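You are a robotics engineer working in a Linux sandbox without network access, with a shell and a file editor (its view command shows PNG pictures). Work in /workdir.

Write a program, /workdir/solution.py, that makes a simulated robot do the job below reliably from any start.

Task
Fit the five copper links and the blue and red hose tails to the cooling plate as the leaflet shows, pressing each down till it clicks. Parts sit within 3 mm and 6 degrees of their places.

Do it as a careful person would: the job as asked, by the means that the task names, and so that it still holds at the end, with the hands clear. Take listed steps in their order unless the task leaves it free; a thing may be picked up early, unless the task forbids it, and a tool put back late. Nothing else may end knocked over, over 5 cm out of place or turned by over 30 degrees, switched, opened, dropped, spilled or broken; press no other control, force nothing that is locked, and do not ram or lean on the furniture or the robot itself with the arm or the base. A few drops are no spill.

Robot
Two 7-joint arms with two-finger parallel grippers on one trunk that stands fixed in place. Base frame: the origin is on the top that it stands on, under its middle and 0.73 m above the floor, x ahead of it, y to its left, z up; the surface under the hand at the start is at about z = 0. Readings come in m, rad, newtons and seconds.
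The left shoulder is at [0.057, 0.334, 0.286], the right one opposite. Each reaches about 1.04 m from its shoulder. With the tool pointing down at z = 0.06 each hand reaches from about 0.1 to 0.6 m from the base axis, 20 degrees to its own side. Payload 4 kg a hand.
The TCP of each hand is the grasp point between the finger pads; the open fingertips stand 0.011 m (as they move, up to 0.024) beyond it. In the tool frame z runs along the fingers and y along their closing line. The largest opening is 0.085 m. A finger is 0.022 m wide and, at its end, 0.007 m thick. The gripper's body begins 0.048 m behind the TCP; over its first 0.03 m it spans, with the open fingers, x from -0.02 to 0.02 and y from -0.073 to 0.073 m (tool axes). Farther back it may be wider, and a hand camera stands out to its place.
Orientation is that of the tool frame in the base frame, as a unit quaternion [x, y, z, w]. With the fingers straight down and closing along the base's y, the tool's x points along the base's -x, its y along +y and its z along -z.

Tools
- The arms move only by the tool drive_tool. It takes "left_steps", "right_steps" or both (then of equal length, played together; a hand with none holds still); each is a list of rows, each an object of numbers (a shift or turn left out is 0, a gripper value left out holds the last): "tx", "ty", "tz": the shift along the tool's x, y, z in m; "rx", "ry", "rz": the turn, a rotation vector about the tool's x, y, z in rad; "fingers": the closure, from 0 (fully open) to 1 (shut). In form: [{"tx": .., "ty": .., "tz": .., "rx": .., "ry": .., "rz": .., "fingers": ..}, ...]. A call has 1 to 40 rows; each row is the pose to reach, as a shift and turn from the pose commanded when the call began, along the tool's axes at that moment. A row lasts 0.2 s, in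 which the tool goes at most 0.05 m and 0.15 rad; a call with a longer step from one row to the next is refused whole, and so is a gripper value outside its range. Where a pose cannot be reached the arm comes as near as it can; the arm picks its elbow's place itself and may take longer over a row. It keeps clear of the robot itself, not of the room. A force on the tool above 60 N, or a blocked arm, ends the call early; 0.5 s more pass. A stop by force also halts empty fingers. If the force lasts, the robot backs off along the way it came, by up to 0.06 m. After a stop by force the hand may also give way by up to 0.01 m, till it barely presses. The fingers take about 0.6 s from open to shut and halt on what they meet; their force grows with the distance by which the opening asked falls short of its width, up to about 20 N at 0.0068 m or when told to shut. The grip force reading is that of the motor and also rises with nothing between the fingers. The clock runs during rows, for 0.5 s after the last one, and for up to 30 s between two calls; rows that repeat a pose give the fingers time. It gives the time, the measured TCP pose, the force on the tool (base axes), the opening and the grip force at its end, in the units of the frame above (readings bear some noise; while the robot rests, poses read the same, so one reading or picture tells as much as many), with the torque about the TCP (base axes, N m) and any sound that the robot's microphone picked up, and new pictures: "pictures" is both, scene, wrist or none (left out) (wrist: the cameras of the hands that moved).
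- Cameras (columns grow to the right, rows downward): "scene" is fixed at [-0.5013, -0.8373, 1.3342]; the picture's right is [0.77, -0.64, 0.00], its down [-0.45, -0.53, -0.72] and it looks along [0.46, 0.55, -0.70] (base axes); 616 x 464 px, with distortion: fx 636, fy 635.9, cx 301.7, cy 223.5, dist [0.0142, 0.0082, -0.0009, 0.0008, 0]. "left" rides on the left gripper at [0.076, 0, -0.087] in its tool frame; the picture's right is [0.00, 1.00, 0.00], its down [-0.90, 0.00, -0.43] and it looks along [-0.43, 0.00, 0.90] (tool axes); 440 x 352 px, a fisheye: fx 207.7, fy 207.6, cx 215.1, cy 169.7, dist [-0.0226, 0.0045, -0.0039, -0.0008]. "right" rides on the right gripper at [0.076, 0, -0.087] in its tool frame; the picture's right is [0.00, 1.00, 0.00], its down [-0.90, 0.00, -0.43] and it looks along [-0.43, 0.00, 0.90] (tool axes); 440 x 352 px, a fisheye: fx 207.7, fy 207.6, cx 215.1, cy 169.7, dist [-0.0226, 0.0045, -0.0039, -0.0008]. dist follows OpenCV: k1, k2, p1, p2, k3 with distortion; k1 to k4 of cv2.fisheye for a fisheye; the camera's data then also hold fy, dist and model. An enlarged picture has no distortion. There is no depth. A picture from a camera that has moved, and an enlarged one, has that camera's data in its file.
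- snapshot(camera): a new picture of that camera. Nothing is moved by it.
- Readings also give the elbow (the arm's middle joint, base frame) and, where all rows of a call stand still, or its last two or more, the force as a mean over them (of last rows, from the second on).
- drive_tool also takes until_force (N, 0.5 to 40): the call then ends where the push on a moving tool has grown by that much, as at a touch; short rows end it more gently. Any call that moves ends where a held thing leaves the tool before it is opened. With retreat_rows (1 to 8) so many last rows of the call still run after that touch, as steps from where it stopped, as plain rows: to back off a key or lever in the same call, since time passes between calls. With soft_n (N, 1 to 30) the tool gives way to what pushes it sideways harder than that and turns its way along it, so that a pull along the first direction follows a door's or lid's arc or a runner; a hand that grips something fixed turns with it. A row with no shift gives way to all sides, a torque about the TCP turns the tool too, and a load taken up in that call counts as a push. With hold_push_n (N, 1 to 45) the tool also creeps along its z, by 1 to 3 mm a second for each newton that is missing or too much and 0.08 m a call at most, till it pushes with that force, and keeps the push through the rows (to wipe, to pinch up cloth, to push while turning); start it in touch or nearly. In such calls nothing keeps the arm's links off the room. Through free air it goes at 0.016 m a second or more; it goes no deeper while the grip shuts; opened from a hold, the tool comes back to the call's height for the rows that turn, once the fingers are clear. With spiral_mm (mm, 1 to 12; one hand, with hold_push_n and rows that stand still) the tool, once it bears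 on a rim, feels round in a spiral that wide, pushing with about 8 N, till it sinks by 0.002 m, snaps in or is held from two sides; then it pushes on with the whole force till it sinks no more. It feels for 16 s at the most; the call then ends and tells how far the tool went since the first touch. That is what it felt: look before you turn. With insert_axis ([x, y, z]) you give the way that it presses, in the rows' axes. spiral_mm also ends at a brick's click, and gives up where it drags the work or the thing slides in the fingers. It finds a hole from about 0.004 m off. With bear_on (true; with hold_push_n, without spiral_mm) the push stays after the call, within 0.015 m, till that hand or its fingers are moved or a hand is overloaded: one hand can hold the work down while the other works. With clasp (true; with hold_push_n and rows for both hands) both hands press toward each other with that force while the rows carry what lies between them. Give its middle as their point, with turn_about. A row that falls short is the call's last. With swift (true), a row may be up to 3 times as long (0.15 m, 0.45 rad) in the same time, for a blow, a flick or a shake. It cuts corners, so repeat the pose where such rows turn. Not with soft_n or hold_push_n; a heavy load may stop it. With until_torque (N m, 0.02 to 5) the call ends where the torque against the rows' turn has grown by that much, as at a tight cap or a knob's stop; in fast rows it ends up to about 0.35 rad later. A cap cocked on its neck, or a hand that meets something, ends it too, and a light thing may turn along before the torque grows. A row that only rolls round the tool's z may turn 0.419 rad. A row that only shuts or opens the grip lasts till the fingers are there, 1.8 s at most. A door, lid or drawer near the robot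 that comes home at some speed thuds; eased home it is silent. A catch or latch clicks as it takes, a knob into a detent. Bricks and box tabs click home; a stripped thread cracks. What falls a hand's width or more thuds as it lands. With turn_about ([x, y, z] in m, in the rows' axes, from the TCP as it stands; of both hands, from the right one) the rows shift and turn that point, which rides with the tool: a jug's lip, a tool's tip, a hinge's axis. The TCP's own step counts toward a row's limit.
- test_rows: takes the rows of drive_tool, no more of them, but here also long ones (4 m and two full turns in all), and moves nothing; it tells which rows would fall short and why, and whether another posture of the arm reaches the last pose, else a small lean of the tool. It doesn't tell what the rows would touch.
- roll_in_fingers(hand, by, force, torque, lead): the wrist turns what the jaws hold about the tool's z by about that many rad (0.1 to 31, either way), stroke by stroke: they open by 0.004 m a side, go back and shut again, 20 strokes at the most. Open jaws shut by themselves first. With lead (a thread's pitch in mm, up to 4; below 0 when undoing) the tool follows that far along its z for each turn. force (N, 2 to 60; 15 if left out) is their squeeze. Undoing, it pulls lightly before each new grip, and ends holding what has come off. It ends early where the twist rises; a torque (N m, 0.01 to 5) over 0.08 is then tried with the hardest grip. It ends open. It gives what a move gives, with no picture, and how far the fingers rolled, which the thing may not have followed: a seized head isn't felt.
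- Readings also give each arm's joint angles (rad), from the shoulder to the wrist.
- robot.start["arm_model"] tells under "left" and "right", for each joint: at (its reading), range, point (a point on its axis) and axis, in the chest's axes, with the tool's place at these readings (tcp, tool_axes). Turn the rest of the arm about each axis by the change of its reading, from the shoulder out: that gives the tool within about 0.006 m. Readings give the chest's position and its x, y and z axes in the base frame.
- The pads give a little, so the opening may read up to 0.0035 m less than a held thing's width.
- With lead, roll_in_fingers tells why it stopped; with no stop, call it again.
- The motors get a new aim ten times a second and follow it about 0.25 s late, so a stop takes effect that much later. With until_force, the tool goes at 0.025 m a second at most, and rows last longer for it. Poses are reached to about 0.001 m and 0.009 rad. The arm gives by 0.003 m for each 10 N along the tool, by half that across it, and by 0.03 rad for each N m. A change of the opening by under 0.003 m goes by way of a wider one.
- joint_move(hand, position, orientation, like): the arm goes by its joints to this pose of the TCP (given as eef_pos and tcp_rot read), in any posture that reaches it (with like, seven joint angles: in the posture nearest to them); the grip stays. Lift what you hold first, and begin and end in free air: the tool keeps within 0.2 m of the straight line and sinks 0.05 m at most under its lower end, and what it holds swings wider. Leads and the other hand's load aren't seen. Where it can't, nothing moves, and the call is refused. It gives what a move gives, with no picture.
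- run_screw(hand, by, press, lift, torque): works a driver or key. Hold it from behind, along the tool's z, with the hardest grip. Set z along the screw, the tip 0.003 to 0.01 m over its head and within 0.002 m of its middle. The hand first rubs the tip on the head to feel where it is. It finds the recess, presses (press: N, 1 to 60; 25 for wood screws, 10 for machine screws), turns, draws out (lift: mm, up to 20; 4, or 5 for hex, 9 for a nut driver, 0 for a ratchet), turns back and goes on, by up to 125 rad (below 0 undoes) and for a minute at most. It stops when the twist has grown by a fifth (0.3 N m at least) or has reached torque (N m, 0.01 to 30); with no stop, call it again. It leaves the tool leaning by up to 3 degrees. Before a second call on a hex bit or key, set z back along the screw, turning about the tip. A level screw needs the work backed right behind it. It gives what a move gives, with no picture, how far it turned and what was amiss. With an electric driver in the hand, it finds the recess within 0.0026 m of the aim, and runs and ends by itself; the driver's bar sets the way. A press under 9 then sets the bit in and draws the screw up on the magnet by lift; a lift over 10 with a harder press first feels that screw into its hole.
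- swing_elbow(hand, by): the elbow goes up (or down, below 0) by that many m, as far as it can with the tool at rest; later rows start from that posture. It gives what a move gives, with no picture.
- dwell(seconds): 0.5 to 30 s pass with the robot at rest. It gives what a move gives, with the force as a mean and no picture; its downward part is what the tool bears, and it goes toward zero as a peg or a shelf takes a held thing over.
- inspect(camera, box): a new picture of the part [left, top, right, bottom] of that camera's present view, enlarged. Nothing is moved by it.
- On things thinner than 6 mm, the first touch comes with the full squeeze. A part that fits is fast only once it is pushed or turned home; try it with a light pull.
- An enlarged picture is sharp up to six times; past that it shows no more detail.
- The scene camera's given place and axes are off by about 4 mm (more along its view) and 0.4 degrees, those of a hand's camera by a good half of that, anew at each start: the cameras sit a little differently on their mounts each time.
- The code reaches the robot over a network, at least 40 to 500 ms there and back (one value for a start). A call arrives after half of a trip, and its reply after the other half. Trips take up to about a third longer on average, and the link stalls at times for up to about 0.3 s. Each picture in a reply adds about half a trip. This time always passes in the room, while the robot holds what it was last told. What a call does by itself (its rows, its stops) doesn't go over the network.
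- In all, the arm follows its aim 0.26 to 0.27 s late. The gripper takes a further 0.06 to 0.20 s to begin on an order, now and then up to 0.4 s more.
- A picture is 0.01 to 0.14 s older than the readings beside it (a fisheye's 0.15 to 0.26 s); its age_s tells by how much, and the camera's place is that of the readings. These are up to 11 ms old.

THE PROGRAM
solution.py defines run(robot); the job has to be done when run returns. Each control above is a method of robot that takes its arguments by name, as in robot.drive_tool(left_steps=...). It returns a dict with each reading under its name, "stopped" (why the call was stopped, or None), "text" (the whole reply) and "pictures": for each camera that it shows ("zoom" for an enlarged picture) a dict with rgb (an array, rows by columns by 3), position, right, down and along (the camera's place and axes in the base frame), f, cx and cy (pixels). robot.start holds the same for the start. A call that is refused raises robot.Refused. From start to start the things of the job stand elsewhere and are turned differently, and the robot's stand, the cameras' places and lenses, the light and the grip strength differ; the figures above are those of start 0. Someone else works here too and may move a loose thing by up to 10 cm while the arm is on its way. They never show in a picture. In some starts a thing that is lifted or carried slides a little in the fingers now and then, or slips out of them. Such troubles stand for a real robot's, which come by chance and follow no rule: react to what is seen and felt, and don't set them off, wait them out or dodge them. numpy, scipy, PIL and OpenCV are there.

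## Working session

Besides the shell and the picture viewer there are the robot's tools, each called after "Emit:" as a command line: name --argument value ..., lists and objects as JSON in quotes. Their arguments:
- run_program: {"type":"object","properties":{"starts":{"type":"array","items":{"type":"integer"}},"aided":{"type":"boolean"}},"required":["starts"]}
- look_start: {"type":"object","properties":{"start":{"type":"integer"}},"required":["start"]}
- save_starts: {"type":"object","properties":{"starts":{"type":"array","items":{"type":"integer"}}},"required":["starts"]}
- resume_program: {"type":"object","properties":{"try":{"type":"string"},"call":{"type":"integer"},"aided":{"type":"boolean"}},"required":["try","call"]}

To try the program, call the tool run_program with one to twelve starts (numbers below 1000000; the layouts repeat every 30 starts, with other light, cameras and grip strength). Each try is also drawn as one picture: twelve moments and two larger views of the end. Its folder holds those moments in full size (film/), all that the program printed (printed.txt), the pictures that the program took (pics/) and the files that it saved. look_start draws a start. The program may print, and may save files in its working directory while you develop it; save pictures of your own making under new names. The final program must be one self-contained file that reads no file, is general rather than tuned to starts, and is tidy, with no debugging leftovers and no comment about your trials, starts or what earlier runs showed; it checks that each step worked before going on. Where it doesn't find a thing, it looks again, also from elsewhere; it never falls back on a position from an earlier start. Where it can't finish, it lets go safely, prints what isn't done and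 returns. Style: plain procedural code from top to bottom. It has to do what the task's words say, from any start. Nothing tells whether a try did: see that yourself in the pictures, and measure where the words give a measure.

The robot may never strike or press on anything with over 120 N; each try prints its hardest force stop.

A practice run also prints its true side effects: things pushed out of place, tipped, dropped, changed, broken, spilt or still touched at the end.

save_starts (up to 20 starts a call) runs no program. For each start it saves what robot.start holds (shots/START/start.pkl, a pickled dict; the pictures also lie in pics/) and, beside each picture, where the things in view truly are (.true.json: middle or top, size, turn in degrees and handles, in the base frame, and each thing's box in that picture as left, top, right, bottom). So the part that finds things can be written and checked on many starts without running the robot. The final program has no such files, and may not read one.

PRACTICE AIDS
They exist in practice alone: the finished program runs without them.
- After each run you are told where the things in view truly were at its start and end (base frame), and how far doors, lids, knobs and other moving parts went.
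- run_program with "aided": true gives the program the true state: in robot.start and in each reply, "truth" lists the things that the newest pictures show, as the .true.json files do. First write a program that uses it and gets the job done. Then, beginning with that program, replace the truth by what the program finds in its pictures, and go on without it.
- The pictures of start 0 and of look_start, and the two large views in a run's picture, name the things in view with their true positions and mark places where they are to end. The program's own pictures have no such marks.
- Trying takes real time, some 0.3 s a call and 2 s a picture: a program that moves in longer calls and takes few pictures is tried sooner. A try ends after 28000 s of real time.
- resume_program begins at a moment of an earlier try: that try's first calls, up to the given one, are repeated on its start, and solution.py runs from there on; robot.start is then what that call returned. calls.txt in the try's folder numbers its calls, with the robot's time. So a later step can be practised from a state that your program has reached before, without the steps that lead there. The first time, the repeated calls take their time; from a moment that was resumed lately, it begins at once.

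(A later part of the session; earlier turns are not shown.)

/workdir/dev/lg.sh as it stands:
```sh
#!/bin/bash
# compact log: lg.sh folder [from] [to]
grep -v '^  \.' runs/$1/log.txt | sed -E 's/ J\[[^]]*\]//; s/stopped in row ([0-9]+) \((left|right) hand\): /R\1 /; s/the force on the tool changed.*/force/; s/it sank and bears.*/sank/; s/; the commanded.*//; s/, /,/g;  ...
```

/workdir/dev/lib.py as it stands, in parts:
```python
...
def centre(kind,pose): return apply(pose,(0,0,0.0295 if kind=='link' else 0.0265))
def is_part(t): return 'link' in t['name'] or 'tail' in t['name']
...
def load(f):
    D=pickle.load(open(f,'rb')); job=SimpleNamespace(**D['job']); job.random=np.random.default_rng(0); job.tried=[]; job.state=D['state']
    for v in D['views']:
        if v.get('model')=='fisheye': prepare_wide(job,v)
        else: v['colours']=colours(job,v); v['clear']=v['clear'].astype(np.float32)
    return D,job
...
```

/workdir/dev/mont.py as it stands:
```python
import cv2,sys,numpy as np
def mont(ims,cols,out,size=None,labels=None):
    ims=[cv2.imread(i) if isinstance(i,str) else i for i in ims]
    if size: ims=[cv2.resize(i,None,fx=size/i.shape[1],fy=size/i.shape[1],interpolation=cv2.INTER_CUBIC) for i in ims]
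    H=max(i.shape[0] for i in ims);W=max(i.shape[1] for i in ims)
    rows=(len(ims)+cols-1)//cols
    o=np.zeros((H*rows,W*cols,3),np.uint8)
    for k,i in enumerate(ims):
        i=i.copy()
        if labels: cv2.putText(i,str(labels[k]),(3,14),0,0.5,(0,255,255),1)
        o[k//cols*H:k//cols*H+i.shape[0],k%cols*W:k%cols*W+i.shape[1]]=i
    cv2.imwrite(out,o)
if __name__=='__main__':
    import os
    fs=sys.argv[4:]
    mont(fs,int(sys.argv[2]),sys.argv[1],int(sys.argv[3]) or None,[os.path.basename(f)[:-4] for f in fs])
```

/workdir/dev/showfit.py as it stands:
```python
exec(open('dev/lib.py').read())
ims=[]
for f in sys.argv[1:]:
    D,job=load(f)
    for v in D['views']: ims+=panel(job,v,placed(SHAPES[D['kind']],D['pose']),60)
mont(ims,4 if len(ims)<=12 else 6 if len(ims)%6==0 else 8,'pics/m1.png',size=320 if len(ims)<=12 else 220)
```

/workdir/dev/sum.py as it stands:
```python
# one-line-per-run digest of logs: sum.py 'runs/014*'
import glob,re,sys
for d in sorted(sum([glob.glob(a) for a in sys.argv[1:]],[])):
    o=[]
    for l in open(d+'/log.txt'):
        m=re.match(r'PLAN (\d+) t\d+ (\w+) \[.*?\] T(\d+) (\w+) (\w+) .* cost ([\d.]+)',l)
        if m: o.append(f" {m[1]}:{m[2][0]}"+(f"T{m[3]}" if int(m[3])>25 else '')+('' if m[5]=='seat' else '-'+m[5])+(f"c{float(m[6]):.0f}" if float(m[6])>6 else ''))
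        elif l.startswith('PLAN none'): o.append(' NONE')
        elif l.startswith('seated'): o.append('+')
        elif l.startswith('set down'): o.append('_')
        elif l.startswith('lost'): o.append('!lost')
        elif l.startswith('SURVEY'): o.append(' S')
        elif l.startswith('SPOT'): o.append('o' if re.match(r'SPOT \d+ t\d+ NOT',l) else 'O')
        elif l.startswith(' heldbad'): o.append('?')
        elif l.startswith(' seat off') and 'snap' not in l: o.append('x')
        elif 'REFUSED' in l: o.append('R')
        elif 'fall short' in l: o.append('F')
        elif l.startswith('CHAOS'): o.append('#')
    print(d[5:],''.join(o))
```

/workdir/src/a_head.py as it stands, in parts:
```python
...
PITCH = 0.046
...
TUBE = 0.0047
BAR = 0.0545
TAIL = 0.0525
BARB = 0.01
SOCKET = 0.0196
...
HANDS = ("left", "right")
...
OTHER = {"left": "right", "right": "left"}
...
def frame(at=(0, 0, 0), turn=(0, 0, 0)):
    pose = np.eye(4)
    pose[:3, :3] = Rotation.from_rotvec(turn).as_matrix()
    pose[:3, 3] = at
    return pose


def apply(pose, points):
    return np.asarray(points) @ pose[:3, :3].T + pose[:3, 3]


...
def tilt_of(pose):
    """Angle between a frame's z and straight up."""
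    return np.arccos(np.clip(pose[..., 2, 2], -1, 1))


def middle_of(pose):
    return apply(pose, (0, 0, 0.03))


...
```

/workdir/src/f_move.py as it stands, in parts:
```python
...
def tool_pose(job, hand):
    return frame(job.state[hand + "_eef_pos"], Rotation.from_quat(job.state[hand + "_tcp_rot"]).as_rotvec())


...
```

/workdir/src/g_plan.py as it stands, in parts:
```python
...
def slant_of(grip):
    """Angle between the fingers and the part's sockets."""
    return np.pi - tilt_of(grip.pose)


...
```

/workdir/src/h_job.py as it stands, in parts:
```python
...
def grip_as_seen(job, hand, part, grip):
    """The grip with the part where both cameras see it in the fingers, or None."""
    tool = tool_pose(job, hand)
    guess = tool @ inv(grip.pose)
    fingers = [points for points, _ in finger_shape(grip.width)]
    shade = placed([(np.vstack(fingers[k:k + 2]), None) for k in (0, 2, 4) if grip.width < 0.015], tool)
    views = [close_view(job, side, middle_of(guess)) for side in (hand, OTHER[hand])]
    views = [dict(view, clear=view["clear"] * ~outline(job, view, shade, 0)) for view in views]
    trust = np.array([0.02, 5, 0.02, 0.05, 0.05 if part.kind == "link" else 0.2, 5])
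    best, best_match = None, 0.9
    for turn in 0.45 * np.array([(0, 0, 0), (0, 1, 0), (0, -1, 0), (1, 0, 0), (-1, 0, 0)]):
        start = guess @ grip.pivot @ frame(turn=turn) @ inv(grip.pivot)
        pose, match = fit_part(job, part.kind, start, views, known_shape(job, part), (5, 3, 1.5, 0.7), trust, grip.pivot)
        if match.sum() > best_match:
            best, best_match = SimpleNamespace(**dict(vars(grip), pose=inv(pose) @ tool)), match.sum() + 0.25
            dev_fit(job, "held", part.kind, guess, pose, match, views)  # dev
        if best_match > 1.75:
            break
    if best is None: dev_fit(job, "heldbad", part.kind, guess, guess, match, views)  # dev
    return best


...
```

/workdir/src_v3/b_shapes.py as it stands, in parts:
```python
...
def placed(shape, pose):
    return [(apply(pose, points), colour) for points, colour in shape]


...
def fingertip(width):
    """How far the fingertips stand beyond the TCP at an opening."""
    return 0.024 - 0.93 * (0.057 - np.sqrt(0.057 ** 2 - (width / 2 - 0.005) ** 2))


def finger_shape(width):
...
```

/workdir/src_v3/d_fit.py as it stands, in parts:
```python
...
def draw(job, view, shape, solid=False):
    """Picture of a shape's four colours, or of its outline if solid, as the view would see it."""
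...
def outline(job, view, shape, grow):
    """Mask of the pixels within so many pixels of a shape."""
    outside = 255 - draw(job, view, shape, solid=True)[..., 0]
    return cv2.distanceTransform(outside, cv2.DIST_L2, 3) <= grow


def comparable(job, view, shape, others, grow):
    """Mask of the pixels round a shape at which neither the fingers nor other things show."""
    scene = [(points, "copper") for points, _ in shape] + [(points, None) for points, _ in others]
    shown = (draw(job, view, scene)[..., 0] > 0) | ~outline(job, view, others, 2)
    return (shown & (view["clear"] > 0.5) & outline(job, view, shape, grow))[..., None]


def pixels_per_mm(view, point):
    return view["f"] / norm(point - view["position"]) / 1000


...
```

Emit:
run_program --starts '[19,20,21,22,23,24,25,26,27,29]' --aided true

```text
start 19: the program ran to its end; ended at 421 s after 195 calls; force stops 0; side effects: none; picture: runs/017_start19/film.png
truly, at the start (base frame, m): copper link middle [0.206, 0.245, 0.037], turned 124.0 degrees; copper link middle [0.191, 0.333, 0.037], turned 21.0 degrees; copper link middle [0.374, 0.294, 0.042], turned 105.0 degrees; copper link middle [0.239, -0.235, 0.042], turned -43.0 degrees; copper link middle [0.3, -0.145, 0.042], turned 77.0 degrees; blue hose tail middle [0.198, 0.106, 0.026], turned 143.0 degrees; red hose tail middle [0.375, -0.295, 0.038], turned 93.0 degrees; leaflet middle [0.604, 0.122, 0.133], turned -90.0 degrees; cooling plate middle [0.313, 0.055, 0.042], turned -90.0 degrees; blue t-shirt middle [0.605, -0.342, 0.044]; cooling kit board middle [0.343, 0.055, 0.018], turned -90.0 degrees; orange polishing cloth middle [0.566, 0.501, 0.021]
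truly, at the end (base frame, m): copper link middle [0.279, 0.055, 0.084], turned 90.0 degrees; copper link middle [0.279, -0.037, 0.084], turned 90.0 degrees; copper link middle [0.347, 0.009, 0.084], turned 90.0 degrees; copper link middle [0.279, 0.147, 0.084], turned -90.0 degrees; copper link middle [0.347, 0.101, 0.084], turned 90.0 degrees; blue hose tail middle [0.347, 0.17, 0.081], turned 143.0 degrees; red hose tail middle [0.347, -0.06, 0.081], turned 153.0 degrees; orange polishing cloth middle [0.566, 0.501, 0.021]; blue t-shirt middle [0.605, -0.342, 0.044]; leaflet middle [0.604, 0.122, 0.133], turned -90.0 degrees; cooling plate middle [0.313, 0.055, 0.042], turned -90.0 degrees; cooling kit board middle [0.343, 0.055, 0.018], turned -90.0 degrees
All seven parts are home.

start 20: the program ran to its end; ended at 749 s after 301 calls; force stops 0; side effects: none; picture: runs/017_start20/film.png
truly, at the start (base frame, m): copper link middle [0.439, 0.114, 0.042], turned 128.0 degrees; copper link middle [0.188, 0.299, 0.03], turned -78.0 degrees; copper link middle [0.288, 0.312, 0.042], turned -3.0 degrees; copper link middle [0.423, -0.331, 0.042], turned 120.0 degrees; copper link middle [0.255, -0.292, 0.042], turned 18.0 degrees; blue hose tail middle [0.503, -0.235, 0.026], turned -106.0 degrees; red hose tail middle [0.165, -0.209, 0.026], turned -121.0 degrees; leaflet middle [0.587, 0.041, 0.133], turned -90.0 degrees; blue t-shirt middle [0.605, -0.392, 0.044]; cooling plate middle [0.313, 0.005, 0.042], turned -90.0 degrees; cooling kit board middle [0.343, 0.005, 0.018], turned -90.0 degrees; orange polishing cloth middle [0.566, 0.451, 0.021]
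truly, at the end (base frame, m): copper link middle [0.347, 0.051, 0.084], turned 90.0 degrees; copper link middle [0.279, -0.087, 0.084], turned -90.0 degrees; copper link middle [0.279, 0.097, 0.084], turned -90.0 degrees; copper link middle [0.347, -0.041, 0.084], turned -90.0 degrees; copper link middle [0.279, 0.005, 0.084], turned 90.0 degrees; blue hose tail middle [0.347, 0.12, 0.081], turned -47.0 degrees; red hose tail middle [0.347, -0.11, 0.081], turned 110.0 degrees; orange polishing cloth middle [0.566, 0.451, 0.021]; blue t-shirt middle [0.605, -0.392, 0.044]; leaflet middle [0.587, 0.041, 0.133], turned -90.0 degrees; cooling plate middle [0.313, 0.005, 0.042], turned -90.0 degrees; cooling kit board middle [0.343, 0.005, 0.018], turned -90.0 degrees
All seven parts are home.

start 21: the program ran to its end; ended at 608 s after 242 calls; force stops 0; side effects: none; picture: runs/017_start21/film.png
truly, at the start (base frame, m): copper link middle [0.209, -0.007, 0.037], turned 115.0 degrees; copper link middle [0.302, 0.172, 0.042], turned -77.0 degrees; copper link middle [0.435, 0.19, 0.042], turned 38.0 degrees; copper link middle [0.232, -0.368, 0.042], turned -11.0 degrees; copper link middle [0.417, -0.134, 0.042], turned 142.0 degrees; blue hose tail middle [0.448, -0.415, 0.038], turned -23.0 degrees; red hose tail middle [0.434, -0.25, 0.038], turned -139.0 degrees; leaflet middle [0.605, -0.1, 0.133], turned -95.0 degrees; cooling plate middle [0.313, -0.095, 0.042], turned -90.0 degrees; cooling kit board middle [0.343, -0.095, 0.018], turned -90.0 degrees; blue t-shirt middle [0.605, -0.492, 0.044]; orange polishing cloth middle [0.566, 0.351, 0.021]
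truly, at the end (base frame, m): copper link middle [0.279, -0.187, 0.084], turned -90.0 degrees; copper link middle [0.347, -0.049, 0.084], turned -90.0 degrees; copper link middle [0.279, -0.003, 0.084], turned -90.0 degrees; copper link middle [0.279, -0.095, 0.084], turned 91.0 degrees; copper link middle [0.347, -0.141, 0.084], turned -90.0 degrees; blue hose tail middle [0.347, 0.02, 0.081], turned 52.0 degrees; red hose tail middle [0.347, -0.21, 0.081], turned -95.0 degrees; orange polishing cloth middle [0.566, 0.351, 0.021]; blue t-shirt middle [0.605, -0.492, 0.044]; cooling plate middle [0.313, -0.095, 0.042], turned -90.0 degrees; cooling kit board middle [0.343, -0.095, 0.018], turned -90.0 degrees
All seven parts are home.

start 22: the program ran to its end; ended at 944 s after 374 calls; force stops 0; side effects: none; picture: runs/017_start22/film.png
truly, at the start (base frame, m): copper link middle [0.438, 0.148, 0.042], turned 138.0 degrees; copper link middle [0.443, 0.238, 0.042], turned 105.0 degrees; copper link middle [0.255, 0.293, 0.042], turned 10.0 degrees; copper link middle [0.168, 0.092, 0.03], turned -50.0 degrees; copper link middle [0.318, -0.278, 0.042], turned 61.0 degrees; blue hose tail middle [0.34, -0.18, 0.038], turned 60.0 degrees; red hose tail middle [0.448, -0.167, 0.038], turned -179.0 degrees; blue t-shirt middle [0.605, -0.392, 0.044]; leaflet middle [0.604, -0.02, 0.133], turned -88.0 degrees; cooling plate middle [0.313, 0.005, 0.042], turned -90.0 degrees; cooling kit board middle [0.343, 0.005, 0.018], turned -90.0 degrees; orange polishing cloth middle [0.566, 0.451, 0.021]
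truly, at the end (base frame, m): copper link middle [0.347, -0.041, 0.084], turned 90.0 degrees; copper link middle [0.347, 0.051, 0.084], turned 90.0 degrees; copper link middle [0.279, -0.087, 0.084], turned -90.0 degrees; copper link middle [0.279, 0.005, 0.084], turned -90.0 degrees; copper link middle [0.279, 0.097, 0.084], turned 90.0 degrees; blue hose tail middle [0.347, 0.12, 0.081], turned 127.0 degrees; red hose tail middle [0.347, -0.11, 0.081], turned -126.0 degrees; orange polishing cloth middle [0.566, 0.451, 0.021]; blue t-shirt middle [0.605, -0.392, 0.044]; cooling plate middle [0.313, 0.005, 0.042], turned -90.0 degrees; leaflet middle [0.604, -0.02, 0.133], turned -88.0 degrees; cooling kit board middle [0.343, 0.005, 0.018], turned -90.0 degrees
All seven parts are home.

start 23: the program ran to its end; ended at 462 s after 203 calls; force stops 0; side effects: none; picture: runs/017_start23/film.png
truly, at the start (base frame, m): copper link middle [0.209, 0.111, 0.037], turned -114.0 degrees; copper link middle [0.438, 0.148, 0.042], turned 111.0 degrees; copper link middle [0.292, 0.252, 0.042], turned -18.0 degrees; copper link middle [0.171, -0.17, 0.03], turned -6.0 degrees; copper link middle [0.184, -0.216, 0.036], turned 9.0 degrees; blue hose tail middle [0.228, -0.06, 0.038], turned 89.0 degrees; red hose tail middle [0.453, 0.038, 0.038], turned -41.0 degrees; cooling plate middle [0.313, 0.005, 0.042], turned -90.0 degrees; cooling kit board middle [0.343, 0.005, 0.018], turned -90.0 degrees; leaflet middle [0.609, 0.082, 0.133], turned -93.0 degrees; orange polishing cloth middle [0.566, 0.451, 0.021]
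truly, at the end (base frame, m): copper link middle [0.347, -0.041, 0.084], turned -90.0 degrees; copper link middle [0.347, 0.051, 0.084], turned 90.0 degrees; copper link middle [0.279, 0.097, 0.084], turned -90.0 degrees; copper link middle [0.279, 0.005, 0.084], turned -90.0 degrees; copper link middle [0.279, -0.087, 0.084], turned 91.0 degrees; blue hose tail middle [0.347, 0.12, 0.081], turned 43.0 degrees; red hose tail middle [0.347, -0.11, 0.081], turned -40.0 degrees; orange polishing cloth middle [0.566, 0.451, 0.021]; blue t-shirt middle [0.605, -0.392, 0.044]; leaflet middle [0.609, 0.082, 0.133], turned -93.0 degrees; cooling plate middle [0.313, 0.005, 0.042], turned -90.0 degrees; cooling kit board middle [0.343, 0.005, 0.018], turned -90.0 degrees
All seven parts are home.

start 24: the program ran to its end; ended at 498 s after 204 calls; force stops 0; side effects: none; picture: runs/017_start24/film.png
truly, at the start (base frame, m): copper link middle [0.215, 0.276, 0.042], turned 92.0 degrees; copper link middle [0.375, 0.299, 0.042], turned 0.0 degrees; copper link middle [0.432, 0.13, 0.042], turned 127.0 degrees; copper link middle [0.178, -0.27, 0.03], turned -48.0 degrees; copper link middle [0.421, -0.293, 0.042], turned -64.0 degrees; blue hose tail middle [0.426, 0.027, 0.038], turned -105.0 degrees; red hose tail middle [0.214, -0.075, 0.038], turned -85.0 degrees; cooling plate middle [0.313, 0.005, 0.042], turned -90.0 degrees; leaflet middle [0.622, 0.008, 0.133], turned -88.0 degrees; cooling kit board middle [0.343, 0.005, 0.018], turned -90.0 degrees; blue t-shirt middle [0.605, -0.392, 0.044]; orange polishing cloth middle [0.566, 0.451, 0.021]
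truly, at the end (base frame, m): copper link middle [0.279, 0.005, 0.084], turned 90.0 degrees; copper link middle [0.347, -0.041, 0.084], turned -90.0 degrees; copper link middle [0.347, 0.051, 0.084], turned 90.0 degrees; copper link middle [0.279, -0.087, 0.084], turned -90.0 degrees; copper link middle [0.279, 0.097, 0.084], turned 90.0 degrees; blue hose tail middle [0.347, 0.12, 0.081], turned -104.0 degrees; red hose tail middle [0.347, -0.11, 0.081], turned -87.0 degrees; orange polishing cloth middle [0.566, 0.451, 0.021]; blue t-shirt middle [0.605, -0.392, 0.044]; cooling plate middle [0.313, 0.005, 0.042], turned -90.0 degrees; cooling kit board middle [0.343, 0.005, 0.018], turned -90.0 degrees
All seven parts are home.

start 25: the program ran to its end; ended at 947 s after 426 calls; force stops 0; side effects: none; picture: runs/017_start25/film.png
truly, at the start (base frame, m): copper link middle [0.138, 0.132, 0.03], turned 87.0 degrees; copper link middle [0.301, 0.182, 0.042], turned -110.0 degrees; copper link middle [0.395, 0.212, 0.042], turned 67.0 degrees; copper link middle [0.387, -0.228, 0.042], turned 114.0 degrees; copper link middle [0.171, -0.154, 0.042], turned 71.0 degrees; blue hose tail middle [0.13, -0.237, 0.026], turned 0.0 degrees; red hose tail middle [0.378, -0.134, 0.038], turned 59.0 degrees; leaflet middle [0.557, -0.06, 0.133], turned -95.0 degrees; cooling plate middle [0.263, -0.045, 0.042], turned -90.0 degrees; cooling kit board middle [0.293, -0.045, 0.018], turned -90.0 degrees; blue t-shirt middle [0.555, -0.442, 0.044]; orange polishing cloth middle [0.516, 0.401, 0.021]
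truly, at the end (base frame, m): copper link middle [0.229, -0.045, 0.084], turned 90.0 degrees; copper link middle [0.297, 0.001, 0.084], turned -90.0 degrees; copper link middle [0.297, -0.091, 0.084], turned -90.0 degrees; copper link middle [0.229, 0.047, 0.084], turned -90.0 degrees; copper link middle [0.229, -0.137, 0.084], turned 90.0 degrees; blue hose tail middle [0.297, 0.07, 0.081], turned 139.0 degrees; red hose tail middle [0.297, -0.16, 0.081], turned 90.0 degrees; blue t-shirt middle [0.555, -0.442, 0.044]; orange polishing cloth middle [0.516, 0.401, 0.021]; cooling plate middle [0.263, -0.045, 0.042], turned -90.0 degrees; cooling kit board middle [0.293, -0.045, 0.018], turned -90.0 degrees
All seven parts are home.

start 26: the program ran to its end; ended at 731 s after 311 calls; force stops 0; side effects: none; picture: runs/017_start26/film.png
truly, at the start (base frame, m): copper link middle [0.191, 0.22, 0.037], turned -170.0 degrees; copper link middle [0.386, 0.331, 0.042], turned 7.0 degrees; copper link middle [0.474, 0.25, 0.037], turned 151.0 degrees; copper link middle [0.223, -0.018, 0.042], turned -84.0 degrees; copper link middle [0.403, 0.062, 0.042], turned 87.0 degrees; blue hose tail middle [0.286, -0.29, 0.038], turned -127.0 degrees; red hose tail middle [0.174, -0.222, 0.009], turned 94.0 degrees; orange polishing cloth middle [0.566, 0.451, 0.021]; cooling plate middle [0.313, 0.005, 0.042], turned -90.0 degrees; leaflet middle [0.631, 0.067, 0.133], turned -89.0 degrees; cooling kit board middle [0.343, 0.005, 0.018], turned -90.0 degrees; blue t-shirt middle [0.605, -0.392, 0.044]
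truly, at the end (base frame, m): copper link middle [0.279, -0.087, 0.084], turned -90.0 degrees; copper link middle [0.347, 0.051, 0.084], turned -90.0 degrees; copper link middle [0.279, 0.005, 0.084], turned 90.0 degrees; copper link middle [0.347, -0.041, 0.084], turned -90.0 degrees; copper link middle [0.279, 0.097, 0.084], turned 90.0 degrees; blue hose tail middle [0.347, 0.12, 0.081], turned 159.0 degrees; red hose tail middle [0.347, -0.11, 0.081], turned -122.0 degrees; orange polishing cloth middle [0.566, 0.451, 0.021]; blue t-shirt middle [0.605, -0.392, 0.044]; leaflet middle [0.631, 0.067, 0.133], turned -89.0 degrees; cooling plate middle [0.313, 0.005, 0.042], turned -90.0 degrees; cooling kit board middle [0.343, 0.005, 0.018], turned -90.0 degrees
All seven parts are home.

start 27: the program ran to its end; ended at 503 s after 233 calls; force stops 0; side effects: none; picture: runs/017_start27/film.png
truly, at the start (base frame, m): copper link middle [0.17, 0.19, 0.03], turned -171.0 degrees; copper link middle [0.169, 0.296, 0.009], turned -103.0 degrees; copper link middle [0.43, 0.228, 0.042], turned 48.0 degrees; copper link middle [0.179, 0.024, 0.035], turned 9.0 degrees; copper link middle [0.442, -0.04, 0.042], turned -87.0 degrees; blue hose tail middle [0.351, -0.297, 0.038], turned 36.0 degrees; red hose tail middle [0.3, -0.295, 0.038], turned 13.0 degrees; leaflet middle [0.599, -0.033, 0.133], turned -88.0 degrees; cooling plate middle [0.313, 0.005, 0.042], turned -90.0 degrees; cooling kit board middle [0.343, 0.005, 0.018], turned -90.0 degrees; blue t-shirt middle [0.605, -0.392, 0.044]
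truly, at the end (base frame, m): copper link middle [0.279, 0.005, 0.084], turned 90.0 degrees; copper link middle [0.279, -0.087, 0.084], turned 90.0 degrees; copper link middle [0.279, 0.097, 0.084], turned -90.0 degrees; copper link middle [0.347, -0.041, 0.084], turned 90.0 degrees; copper link middle [0.347, 0.051, 0.084], turned -90.0 degrees; blue hose tail middle [0.347, 0.12, 0.081], turned 65.0 degrees; red hose tail middle [0.347, -0.11, 0.081], turned 58.0 degrees; orange polishing cloth middle [0.566, 0.451, 0.021]; blue t-shirt middle [0.605, -0.392, 0.044]; leaflet middle [0.599, -0.033, 0.133], turned -88.0 degrees; cooling plate middle [0.313, 0.005, 0.042], turned -90.0 degrees; cooling kit board middle [0.343, 0.005, 0.018], turned -90.0 degrees
All seven parts are home.

start 29: the program ran to its end; ended at 974 s after 397 calls; force stops 0; side effects: none; picture: runs/017_start29/film.png
truly, at the start (base frame, m): copper link middle [0.158, 0.051, 0.009], turned -117.0 degrees; copper link middle [0.414, -0.01, 0.042], turned 68.0 degrees; copper link middle [0.223, 0.277, 0.042], turned -49.0 degrees; copper link middle [0.163, -0.096, 0.03], turned -12.0 degrees; copper link middle [0.418, -0.311, 0.042], turned 119.0 degrees; blue hose tail middle [0.216, -0.153, 0.038], turned -142.0 degrees; red hose tail middle [0.303, -0.314, 0.038], turned -88.0 degrees; leaflet middle [0.605, -0.037, 0.133], turned -91.0 degrees; blue t-shirt middle [0.605, -0.392, 0.044]; cooling kit board middle [0.343, 0.005, 0.018], turned -90.0 degrees; cooling plate middle [0.313, 0.005, 0.042], turned -90.0 degrees; orange polishing cloth middle [0.566, 0.451, 0.021]
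truly, at the end (base frame, m): copper link middle [0.279, -0.087, 0.084], turned -90.0 degrees; copper link middle [0.347, 0.051, 0.084], turned 90.0 degrees; copper link middle [0.279, 0.005, 0.084], turned -90.0 degrees; copper link middle [0.279, 0.097, 0.084], turned -90.0 degrees; copper link middle [0.347, -0.041, 0.084], turned -90.0 degrees; blue hose tail middle [0.347, 0.12, 0.081], turned -141.0 degrees; red hose tail middle [0.347, -0.11, 0.081], turned -28.0 degrees; orange polishing cloth middle [0.566, 0.451, 0.021]; blue t-shirt middle [0.605, -0.392, 0.044]; leaflet middle [0.605, -0.037, 0.133], turned -91.0 degrees; cooling plate middle [0.313, 0.005, 0.042], turned -90.0 degrees; cooling kit board middle [0.343, 0.005, 0.018], turned -90.0 degrees
All seven parts are home.
```

```bash
cd /workdir; cp -r src src_v4; python3 dev/sum.py 'runs/017*'; python3 dev/t8.py 'runs/017*' | cut -c1-170 | sed -n '1,3p;21,25p'; grep -h "blocked" runs/017*/log.txt | cut -c1-200; grep -h "fall short" runs/017*/log.txt | cut -c1-160; dev/lg.sh 016_start17 | sed -n '/PLAN 92/,/PLAN 129/p';  dev/lg.sh 016_start18 | sed -n '/PLAN 92/,/PLAN 121/p'
```

```text
017_start19  S 55:l+ 73:l+ 93:b+ 112:r+ 131:l+ 150:l+ 171:lc8+
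017_start20  S 54:l+ 71:l+ 93:b+ 112:rxx?x?x_ 167:r S 202:rT89-stand_ 220:r+ 238:l+ 259:l+ 279:l+
017_start21  S 55:l+ 72:l+ 93:b+ 115:r+ 133:l!lost S 174:l+ 193:l+ 215:l+
017_start22  S 56:l!lost S 93:l+ 114:l+ 133:b+ 154:r!lost S 194:rT94-liec12_ 215:rT92-stand?_ 237:r S 272:rT94-stand_ 290:r+ 311:l+ 331:l+ 350:l+
017_start23  SO 62:l+ 80:l+ 99:b+ 119:r+ 138:l+ 158:l+ 180:l+
017_start24  SO 65:l+ 83:l+ 102:b+ 120:r+ 140:l+ 162:l+ 182:l+
017_start25  S 55:l!lost S 92:l+ 113:l+ 135:bxx?x?x_ 187:b S 220:bT94-standc7_ 243:b!lost S 284:b+ 303:r+ 322:l+ 343:l!lost S 384:l+ 405:l+
017_start26  S 54:l!lost S 92:l+ 113:l+ 131:b+ 151:rT91-lie_ 169:rT92-stand!lost S 209:rT92-standc6_ 226:r+ 246:l+ 264:l+ 285:l+
017_start27  S 52:l+ 69:l+ 89:b+ 110:r+ 129:l+ 150:l+ 170:lT97-liec7_ 190:lT98-stand_ 211:l+
017_start29  S 52:l!lost S 90:l+ 107:l+ 128:b+ 149:r+ 169:l+ 189:l+ 210:lT99-lie!lost S 251:lT99-lie!lost S 290:lT98-lie_ 309:lT98-standc7!lost S 354:lT98-standc8_ 374:l+
372 joint moves
gap 0.187 top 0.574 J3 1.9 017_start21 36 r [-1.9, 0.0, -1.9, 2.2, 0.0, 0.9, -0.0] [0.8, 0.1, 0.0, 1.9, -0.0, 1.1, -2.1] False
gap 0.196 top 0.559 J3 1.6 017_start26 35 r [-1.6, 0.0, -1.6, 2.2, 0.0, 0.9, -0.0] [1.1, 0.3, 0.2, 1.7, -0.1, 1.2, -2.3] False
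sag pct [0.001 0.015 0.042 0.085 0.146]
sag 0.05 |y| 0.61 z 0.44 x 0.33 r 0.49 017_start22 283 l [-0.8, 1.2, -0.7, 1.7, -0.1, 1.3, 2.4]
sag 0.05 |y| 0.61 z 0.44 x 0.33 r 0.49 017_start22 286 l [-0.8, 1.2, -0.7, 1.7, -0.1, 1.2, 2.4]
sag 0.04 |y| 0.61 z 0.44 x 0.33 r 0.49 017_start22 287 l [-0.8, 1.2, -0.6, 1.7, -0.1, 1.2, 2.4]
sag 0.04 |y| 0.61 z 0.44 x 0.33 r 0.49 017_start22 288 l [-0.8, 1.2, -0.6, 1.7, -0.1, 1.2, 2.4]
PLAN 92 t238 blue [136,-176,31] T0 left seat [297,70,55] cost 1.7 slant 28 lean 28 tw 0.2/-1.4 w10/30
 before 98 blue [0.93] shift [0.2,0.3,0.2] turn [-0.1,0.1,-0] | [0.4,0.6,1.3] yaw 0.0 tilt 0.1/0
 held 107 blue [0.22 0.95] shift [0.1,0.7,2.1] turn [1,-0.2,-0.2] | [0,0.1,0.7] yaw 0.0 tilt 1.2/0
 held 107 blue [0.61 0.92] shift [0,-2.9,-0.2] turn [20.4,0.7,-2.6] | [0.8,2.4,-1.3] yaw 0.0 tilt 20.5/0
  ! 110 t288 drive l n5 {'hp': 10} p[296.3,74.3,113.3] w0.0105 F[-0.2,0.9,0]  R5 sank
 seat off [-0.7,8.8,-0] [2.9,0.3,0.3] None : [-0.0008,0.0048,-0.0184]
  ! 111 t290 drive l n8 {'uf': 10} p[296.3,74.4,113.3] w0.0105 F[-1.1,0.9,0.6]  R5 force
 held 115 blue [0.14 0.84] shift [-0.1,-1.8,1.7] turn [-4.7,0.2,-0.3] | [0.8,1.9,0.8] yaw 0.0 tilt 4.8/29
  ! 118 t319 drive l n5 {'hp': 10} p[295.4,74.1,112.4] w0.0105 F[-0.5,0.7,1.1]  R5 sank
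 seat off [-1.2,8.9,0.6] [3.6,-0.3,0.2] None : [-0.0022,0.0062,-0.0182]
  ! 119 t321 drive l n8 {'uf': 10} p[295.5,74.2,112.4] w0.0105 F[0.7,0.6,0.1]  R6 force
 held 123 blue [0.   0.92] shift [0.1,2,1.2] turn [-28.6,-0,0.7] | [0.1,0.7,1] yaw 0.0 tilt 28.6/32
  ! 126 t346 drive l n5 {'hp': 10} p[300.6,84.3,106.6] w0.0105 F[0.4,-0.3,0.1] snap R5 sank
 seat off [0.8,0.5,-0.5] [-1.2,-1,-0.2] snap : [-0.0005,0.0017,-0.0011]
  ! 127 t348 drive l n7 {'uf': 4} p[300.6,84.2,106.7] w0.0105 F[0.5,0.1,-0.6]  R3 force
seated
PLAN 129 t352 red [377,-261,42] T0 right seat [297,-160,55] cost 0.2 slant 0 lean 0 tw 0.1/0.4 w10/30
PLAN 92 t204 blue [396,-185,41] T10 right seat [296,120,54] cost 0.2 slant 0 lean 10 tw 0.4/-0.0 w10/30
 before 98 blue [0.87] shift [-0.9,-1.3,0.3] turn [-2.7,0.7,1.8] | [-0.1,-0.6,0.4] yaw 0.0 tilt 12.1/0
 held 107 blue [0.98 0.95] shift [-0.1,1.2,0.7] turn [0.9,0.1,1.1] | [0.9,1.1,0.3] yaw 0.0 tilt 1.3/9
  ! 110 t235 drive r n5 {'hp': 10} p[295.8,118.2,114.2] w0.0109 F[0.9,0.7,-0.7]  R5 sank
 seat off [-0.1,-0.7,5.3] [0.1,-0.1,-0.1] None uch: [0,-0.0018,-0.0137]
 held 115 blue [0.98 0.95] shift [-0,-0.1,0] turn [-0.2,0,-0.5] | [0.6,1.1,0.3] yaw 0.0 tilt 0.1/6
  ! 118 t251 drive r n5 {'hp': 10} p[297.6,120.9,109.6] w0.0109 F[0.8,0.6,1.4] snap R5 sank
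 seat off [1.5,1.8,0.7] [-0.1,-0,0.4] snap h: [0.0014,0.0022,-0.0036]
  ! 119 t252 drive r n8 {'uf': 4} p[297.6,120.9,109.6] w0.0109 F[0.5,0.8,-0.1]  R3 force
seated
PLAN 121 t256 red [358,1,41] T0 left seat [297,-110,54] cost 0.2 slant 0 lean 0 tw 0.6/0.0 w10/30
```

```bash
cd /workdir && dev/lg.sh 017_start20 | sed -n '/PLAN 112/,/PLAN 202/p';  dev/lg.sh 017_start25 | sed -n '/PLAN 135/,/PLAN 220/p'; ls runs/017_start20/*held* runs/017_start25/*held* | tr '\n' ' '
```

```text
PLAN 112 t284 red [166,-208,29] T0 left seat [347,-110,54] cost 1.6 slant 28 lean 28 tw -0.3/-0.8 w10/30
 before 118 red [0.89] shift [0.4,1.1,0.2] turn [0.2,-0.5,-0.6] | [0.4,0.1,-0.4] yaw 0.0 tilt 0.6/0
 held 126 red [0.07 0.95] shift [0,0.9,1.5] turn [-0.2,-0,-0.9] | [-0.2,0.4,0.1] yaw 0.0 tilt 0.3/0
 held 126 red [0.75 0.89] shift [-0,-2.9,-0.6] turn [23.3,0.6,-2.1] | [-0.2,2.8,-1.7] yaw 0.0 tilt 23.1/0
  ! 129 t332 drive l n5 {'hp': 10} p[350.8,-104.7,113.3] w0.0104 F[-1.1,1.8,1.5]  R5 sank
 seat off [3.7,10.7,0.8] [2.2,-0.1,0.3] None h: [0.0031,0.0083,-0.0183]
 held 134 red [0.33 0.69] shift [-0,-6.7,-2.3] turn [22.1,0.6,-2.5] | [0.3,7.1,-3.4] yaw 0.0 tilt 22.1/27
  ! 137 t358 drive l n5 {'hp': 10} p[351,-127.6,107.9] w0.0104 F[1,-0.2,0.5]  R5 sank
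 seat off [3.5,8.2,1.2] [5.2,-0.6,-0.1] None h: [0.0024,0.0027,-0.0117]
 heldbad 143 red [0.   0.04] shift [0,0,-0] turn [-0,0,0] | [-0.3,6.6,-2.6] yaw 0.0 tilt 0.1/60
  ! 146 t387 drive l n5 {'hp': 10} p[351.1,-127.4,108] w0.0104 F[0.3,-0.7,1.4]  R5 sank
 seat off [3.4,7.5,0.9] [4.3,-0.1,-0.7] None h: [0.0019,0.0034,-0.0054]
  ! 147 t389 drive l n7 {'uf': 10} p[351.2,-127.5,107.9] w0.0104 F[0.1,-0.1,0.6]  R7 force
 heldbad 152 red [0.   0.04] shift [-0,-0,0] turn [0,-0,-0] | [0.1,6.8,-3.1] yaw 0.0 tilt 0.1/61
  ! 155 t416 drive l n5 {'hp': 10} p[350.5,-128.4,107.6] w0.0104 F[0,1,0.6]  R5 sank
 seat off [3.1,7.8,1.1] [5.7,-0.5,-0.5] None h: [0.0009,0.0025,-0.0053]
set down
PLAN 167 t445 red [360,-230,37] T0 right seat [347,-110,54] cost 0.2 slant 0 lean 0 tw -0.1/0.4 w10/30
 before 173 red [0.33] shift [2,-0.3,-0.5] turn [-5.5,-0.7,-0.6] | [-12,-17.8,11.8] yaw 0.0 tilt 5.6/92
SURVEY 202 t520 l[187,300,29]T0m0.94 l[256,-291,41]T0m0.96 l[288,313,42]T0m0.94 r[374,-210,20]T89m0.94 NOT
PLAN 202 t520 red [374,-210,20] T89 right stand [360,-230,11] cost 4.8 slant 57 lean 32 tw 0.5/2.4 w20/40
PLAN 135 t305 blue [130,-237,30] T0 left seat [297,70,54] cost 2.5 slant 28 lean 28 tw -0.9/-1.7 w10/30
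 before 141 blue [0.92] shift [0.4,0.2,0.1] turn [-0.2,-0.3,0.1] | [-0.4,0.1,0.7] yaw 0.0 tilt 0.4/0
 held 150 blue [0.44 0.94] shift [0.1,1.9,0.6] turn [-0,-0.1,-0.2] | [-0.5,-0.4,0.3] yaw 0.0 tilt 0.1/1
 held 150 blue [0.85 0.89] shift [0.2,-1.8,-1.2] turn [21.1,-0.4,1.6] | [0.7,1.7,-1.2] yaw 0.0 tilt 21.2/1
  ! 153 t345 drive l n5 {'hp': 10} p[299.7,74.7,114.3] w0.0102 F[0.5,0.8,1.2]  R5 sank
 seat off [5.1,8.3,0.1] [2.2,-1.3,-0.3] None h: [0.0045,0.0065,-0.0188]
  ! 154 t347 drive l n8 {'uf': 10} p[300.1,74.7,114.3] w0.0102 F[0.8,0.3,0.7]  R7 force
 held 158 blue [0.42 0.7 ] shift [-0,-5.8,-0.7] turn [18.3,1.2,-4.8] | [2.5,4.4,-2.1] yaw 0.0 tilt 18.3/26
  ! 161 t370 drive l n5 {'hp': 10} p[290.8,56.5,109.7] w0.0102 F[-0.4,1.2,0.8]  R5 sank
 seat off [2.9,5.1,-0.1] [3.5,-2,0] None h: [0.0005,0.0008,-0.0105]
  ! 162 t372 drive l n8 {'uf': 10} p[290.9,56,109.5] w0.0102 F[-0.4,0.9,0.9]  R8 force
 heldbad 166 blue [0.   0.43] shift [0,-0,0] turn [0,0,0] | [1.4,3.3,-3.4] yaw 0.0 tilt 0.2/60
  ! 169 t407 drive l n5 {'hp': 10} p[283.1,57.7,106.4] w0.0102 F[-0.6,1,0.5]  R5 sank
 seat off [-6.9,3.1,-4.7] [0.3,0.2,0] None : [-0.0074,0.0019,-0.0058]
  ! 170 t409 drive l n8 {'uf': 10} p[282.8,57.8,106] w0.0102 F[-0.9,0.3,1.5]  R7 force
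 heldbad 174 blue [0.   0.26] shift [-0,0,0] turn [-0,0,0] | [-0.2,0.4,-5.4] yaw 0.0 tilt 0.1/72
  ! 177 t444 drive l n5 {'hp': 10} p[291.9,59.9,99.5] w0.0102 F[-0.1,0.2,0.3]  R5 sank
 seat off [2.5,6.9,-11] [1.8,-0.7,1.1] None h: [0.0012,0.0057,-0.0086]
  ! 178 t445 drive l n8 {'uf': 10} p[292.1,59.8,99.5] w0.0102 F[0,-0.6,1.4]  R6 force
set down
PLAN 187 t465 blue [300,190,37] T0 left seat [297,70,54] cost 0.4 slant 0 lean 0 tw 0.0/-0.2 w10/30
 before 192 blue [0.64] shift [2.9,2.6,-1.7] turn [-7.2,0.7,0.7] | [0,0.4,10.6] yaw 0.0 tilt 7.2/93
SURVEY 220 t519 l[138,133,30]T0m0.96 l[171,-154,42]T0m0.96 l[387,-228,42]T0m0.96 b[303,186,19]T94m0.93 r[379,-133,42]T0m0.88 NOT
PLAN 220 t519 blue [303,186,19] T94 right stand [280,410,-0] cost 6.6 slant 65 lean 29 tw -1.3/0.5 w20/40
runs/017_start20/065_held.pkl runs/017_start20/087_held.pkl runs/017_start20/106_held.pkl runs/017_start20/126_held.pkl runs/017_start20/134_held.pkl runs/017_start20/143_heldbad.pkl runs/017_start20/152_heldbad.pkl runs/017_start20/215_held.pkl runs/017_start20/232_held.pkl runs/017_start20/253_held.pkl runs/017_start20/273_held.pkl runs/017_start20/293_held.pkl runs/017_start25/107_held.pkl runs/017_start25/129_held.pkl runs/017_start25/150_held.pkl runs/017_start25/158_held.pkl runs/017_start25/166_heldbad.pkl runs/017_start25/174_heldbad.pkl runs/017_start25/237_held.pkl runs/017_start25/297_held.pkl runs/017_start25/316_held.pkl runs/017_start25/337_held.pkl runs/017_start25/399_held.pkl runs/017_start25/418_held.pkl 
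```

```bash
cd /workdir && python3 dev/showfit.py runs/017_start20/126_held.pkl runs/017_start25/150_held.pkl runs/017_start20/143_heldbad.pkl
```

```text
(no output)
```

View /workdir/pics/m1.png

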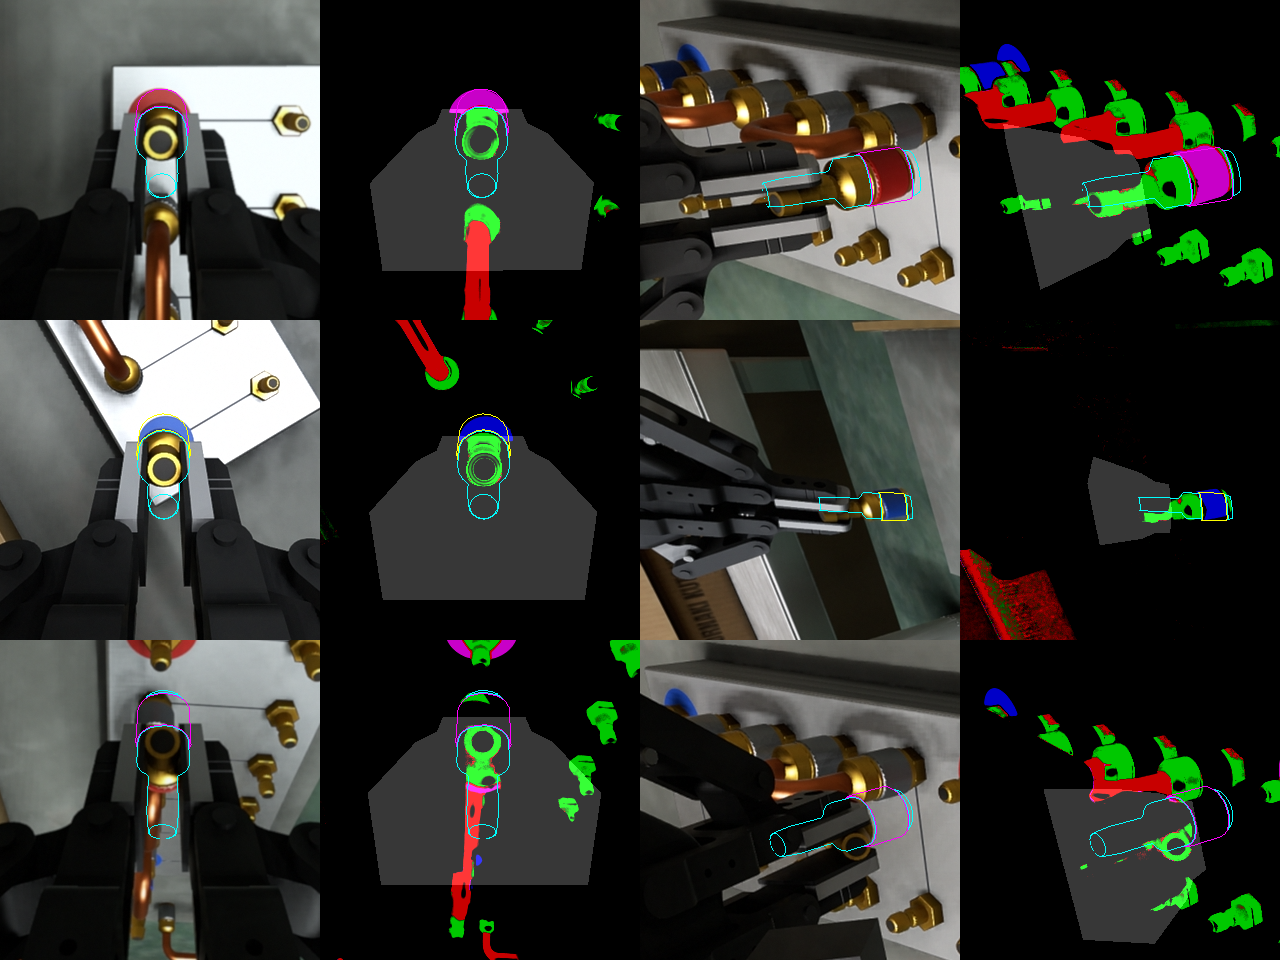

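```bash
cd /workdir && cat > dev/t10.py <<'EOF'
# regression of the in-hand fit on dumps (truth needed)
exec(open('dev/lib.py').read())
from multiprocessing import Pool
dev_fit=lambda job,tag,kind,guess,pose,match,views: setattr(job,'last',match)
def one(f):
    global close_view
    D,job=load(f)
    if not D['truth']: return None
    kind,guess=D['kind'],D['guess']; hand=D['views'][0]['hand']; tool=tool_pose(job,hand); g=inv(guess)@tool
    w=job.state[hand+'_grip_width']
    if w<.005: return None
    width=min([2*TUBE,SOCKET,PITCH+SOCKET] if kind=='link' else [BARB,SOCKET,TAIL],key=lambda x:abs(x-w))
    pad=apply(g,(0,0,fingertip(width)-.006))
    point=(0,0,BAR) if width==2*TUBE else (np.sign(pad[0])*PITCH/2*(kind=='link'),0,.0145) if width==SOCKET else (0,0,min(pad[2]-.004,.044)) if width==BARB else pad
    axis=g[:3,0] if width>SOCKET else np.array((1,0,0) if width<BARB else (0,0,1.)); y=g[:3,1]-axis*(g[:3,1]@axis); y/=norm(y)
    pivot=frame(point); pivot[:3,:3]=np.c_[axis,y,np.cross(axis,y)]
    grip=SimpleNamespace(pose=g,pivot=pivot,width=width)
    views={}
    for v in D['views']:
        fingers=[piece for side in HANDS for piece in placed(finger_shape(job.state[side+'_grip_width'])[:6],tool_pose(job,side))]
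        views[v['hand']]=dict(v,clear=(~outline(job,v,fingers,0)).astype(np.float32))
    close_view=lambda job,side,point:views[side]
    own=[p for p in job.loose if p.kind==kind]
    T=min([t for t in D['truth'] if kind in t['name'] and is_part(t)],key=lambda t:norm(centre(kind,guess)-t['centre']),default=None)
    if T is None or norm(centre(kind,guess)-T['centre'])>.04: return None
    others=[t for t in D['truth'] if kind in t['name'] and is_part(t) and t is not T]
    part=max(own,key=lambda p:min([norm(centre(kind,p.pose)-t['centre']) for t in others],default=1))
    t0=time.time(); r=grip_as_seen(job,hand,part,grip)
    pose=guess if r is None else tool@inv(r.pose)
    e=(centre(kind,pose)-T['centre'])*1000; tl=np.degrees(tilt_of(pose))
    yaw=(np.degrees(np.arctan2(pose[1,0],pose[0,0]))-T['yaw']+90)%180-90 if kind=='link' else 0
    return f[5:-4],kind,round(width*1000),r is not None,e.round(1),round(tl-T['tilt'],1),round(yaw,1),np.round(getattr(job,'last',0),2),round(np.degrees(slant_of(grip))),time.time()-t0
if __name__=='__main__':
    fs=sorted(sum([glob.glob(a) for a in sys.argv[1:]],[]))
    with Pool(2) as pool: R=[r for r in pool.map(one,fs,2) if r]
    for key in sorted({(r[1]=='link',r[2]) for r in R}):
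        Q=[r for r in R if (r[1]=='link',r[2])==key]
        print(key,len(Q),'err med/90',np.percentile([norm(r[4]) for r in Q],[50,90]).round(2),'tilt',np.percentile([abs(r[5]) for r in Q],[50,90]).round(1),'time %.1f'%np.mean([r[9] for r in Q]))
    for r in R:
        if not r[3] or norm(r[4])>2.5 or abs(r[5])>6 or abs(r[6])>3: print(*r[:9])
EOF
export OMP_NUM_THREADS=1 OPENBLAS_NUM_THREADS=1 MALLOC_TRIM_THRESHOLD_=4000000000 MALLOC_MMAP_THRESHOLD_=1000000000; time python3 dev/t10.py 'runs/01[4-7]*/*_held*.pkl'
```

```text
(False, 10) 66 err med/90 [1.   3.93] tilt [ 1.6 21.8] time 2.6
(False, 20) 18 err med/90 [1.23 1.69] tilt [0.7 1.6] time 1.8
(False, 52) 1 err med/90 [0.94 0.94] tilt [0.1 0.1] time 1.7
(True, 9) 131 err med/90 [0.78 1.34] tilt [0.5 1.1] time 1.1
(True, 20) 32 err med/90 [0.73 1.58] tilt [0.4 0.9] time 1.2
015_start13/243_held blue 20 True [-1.2 -0.5  2.6] 0.6 0 [0.9  0.67] 65
015_start5/324_heldbad red 10 False [0.1 0.  0.3] 1.8 0 [0.   0.82] 65
016_start17/107_held blue 10 True [ 0.8  2.3 -1.2] 20.5 0 [0.61 0.92] 28
016_start17/115_held blue 10 True [0.7 1.3 1. ] -23.6 0 [0.09 0.84] 8
016_start18/107_held blue 10 True [0.9 1.1 0.3] -7.7 0 [0.97 0.95] 0
017_start20/126_held red 10 True [-0.2  2.7 -1.7] 23.2 0 [0.77 0.89] 28
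017_start20/134_held red 10 True [ 0.1  7.6 -4.7] -4.9 0 [0.33 0.71] 5
017_start20/143_heldbad red 10 False [-0.3  6.6 -2.6] -59.9 0 [0.   0.05] 17
017_start20/152_heldbad red 10 False [ 0.1  6.8 -3.1] -60.9 0 [0.   0.04] 17
017_start22/232_heldbad red 10 False [ -8.7 -15.3  29. ] -35.5 0 [0.  0.2] 57
017_start25/150_held blue 10 True [ 0.7  1.6 -1.2] 19.4 0 [0.84 0.89] 28
017_start25/158_held blue 10 True [ 2.3  3.8 -1.4] -10.2 0 [0.4  0.72] 7
017_start25/166_heldbad blue 10 False [ 1.4  3.3 -3.4] -59.8 0 [0.   0.43] 11
017_start25/174_heldbad blue 10 False [-0.2  0.4 -5.4] -71.9 0 [0.   0.28] 11
017_start27/123_held red 10 True [0.9 1.8 1.8] 2.3 0 [0.96 0.92] 15
real	3m22.979s
user	6m34.826s
sys	0m1.080s
```

```bash
cd /workdir && python3 - <<'EOF'
p='src/d_fit.py'; s=open(p).read()
a=s.index('def comparable('); b=s.index('def pixels_per_mm(')
s=s[:a]+'''def comparable(job, view, shape, others, grow):
    """Mask, per colour, of the pixels round a shape that neither the fingers nor other things explain."""
    scene = [(points, "copper") for points, _ in shape] + [(points, None) for points, _ in others]
    shown = (draw(job, view, scene)[..., 0] > 0) | ~outline(job, view, others, 2)
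    behind = cv2.dilate(draw(job, view, others), np.ones((5, 5), np.uint8)) > 0
    return (shown & (view["clear"] > 0.5) & outline(job, view, shape, grow))[..., None] & ~behind


'''+s[b:]
open(p,'w').write(s)
p='src/h_job.py'; s=open(p).read()
s=s.replace('''    views = [close_view(job, side, middle_of(guess)) for side in (hand, OTHER[hand])]
    views = [dict(view, clear=view["clear"] * ~outline(job, view, shade, 0)) for view in views]
''','''    views = [close_view(job, side, middle_of(guess)) for side in (hand, OTHER[hand])]
    views[1]["clear"] *= ~outline(job, views[1], shade, 0)
''')
s=s.replace("for turn in 0.45 * np.array([(0, 0, 0), (0, 1, 0), (0, -1, 0), (1, 0, 0), (-1, 0, 0)]):","for turn in 0.45 * np.array([(0, 0, 0), (0, 1, 0), (0, -1, 0), (1, 0, 0), (-1, 0, 0), (0, 2, 0), (0, -2, 0)]):")
open(p,'w').write(s)
EOF
export OMP_NUM_THREADS=1 OPENBLAS_NUM_THREADS=1 MALLOC_TRIM_THRESHOLD_=4000000000 MALLOC_MMAP_THRESHOLD_=1000000000; time python3 dev/t10.py 'runs/01[4-7]*/*_held*.pkl'
```

```text
(False, 10) 66 err med/90 [1.01 2.54] tilt [1.6 6.8] time 1.9
(False, 20) 18 err med/90 [1.23 1.69] tilt [0.8 1.6] time 1.2
(False, 52) 1 err med/90 [0.94 0.94] tilt [0.1 0.1] time 0.9
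(True, 9) 131 err med/90 [0.8  1.36] tilt [0.5 1.1] time 0.7
(True, 20) 32 err med/90 [0.73 1.58] tilt [0.5 0.9] time 0.7
015_start13/243_held blue 20 True [-1.2 -0.5  2.6] 0.6 0 [0.9  0.67] 65
016_start17/115_held blue 10 True [ 0.5 -0.1  1.4] -20.7 0 [0.61 0.85] 8
016_start17/123_held blue 10 True [0.4 1.3 0.9] -23.6 0 [0.61 0.83] 12
016_start18/107_held blue 10 True [1.4 2.  0.8] -6.8 0 [0.58 0.94] 0
017_start19/106_held blue 10 True [-1.3 -4.7 -3.4] 2.4 0 [0.68 0.94] 15
017_start20/134_held red 10 True [ 0.3  1.6 -1.9] 0.1 0 [0.88 0.97] 5
017_start20/143_heldbad red 10 False [-0.3  6.6 -2.6] -59.9 0 [0.65 0.  ] 17
017_start20/152_heldbad red 10 False [ 0.1  6.8 -3.1] -60.9 0 [0.65 0.  ] 17
017_start22/232_heldbad red 10 False [ -8.7 -15.3  29. ] -35.5 0 [0.18 0.01] 57
017_start25/166_heldbad blue 10 True [0.1 0.8 1.5] -6.7 0 [0.63 0.89] 11
017_start25/174_heldbad blue 10 True [-0.3  0.2  4. ] -14.3 0 [0.63 0.84] 11
017_start27/083_held link 9 True [ 0.6 -0.5 -2.5] 3.4 -0.1 [0.89 0.89] 0
017_start27/123_held red 10 True [1.  1.9 2. ] 2.3 0 [0.71 0.92] 15
real	2m15.281s
user	4m23.485s
sys	0m0.778s
```

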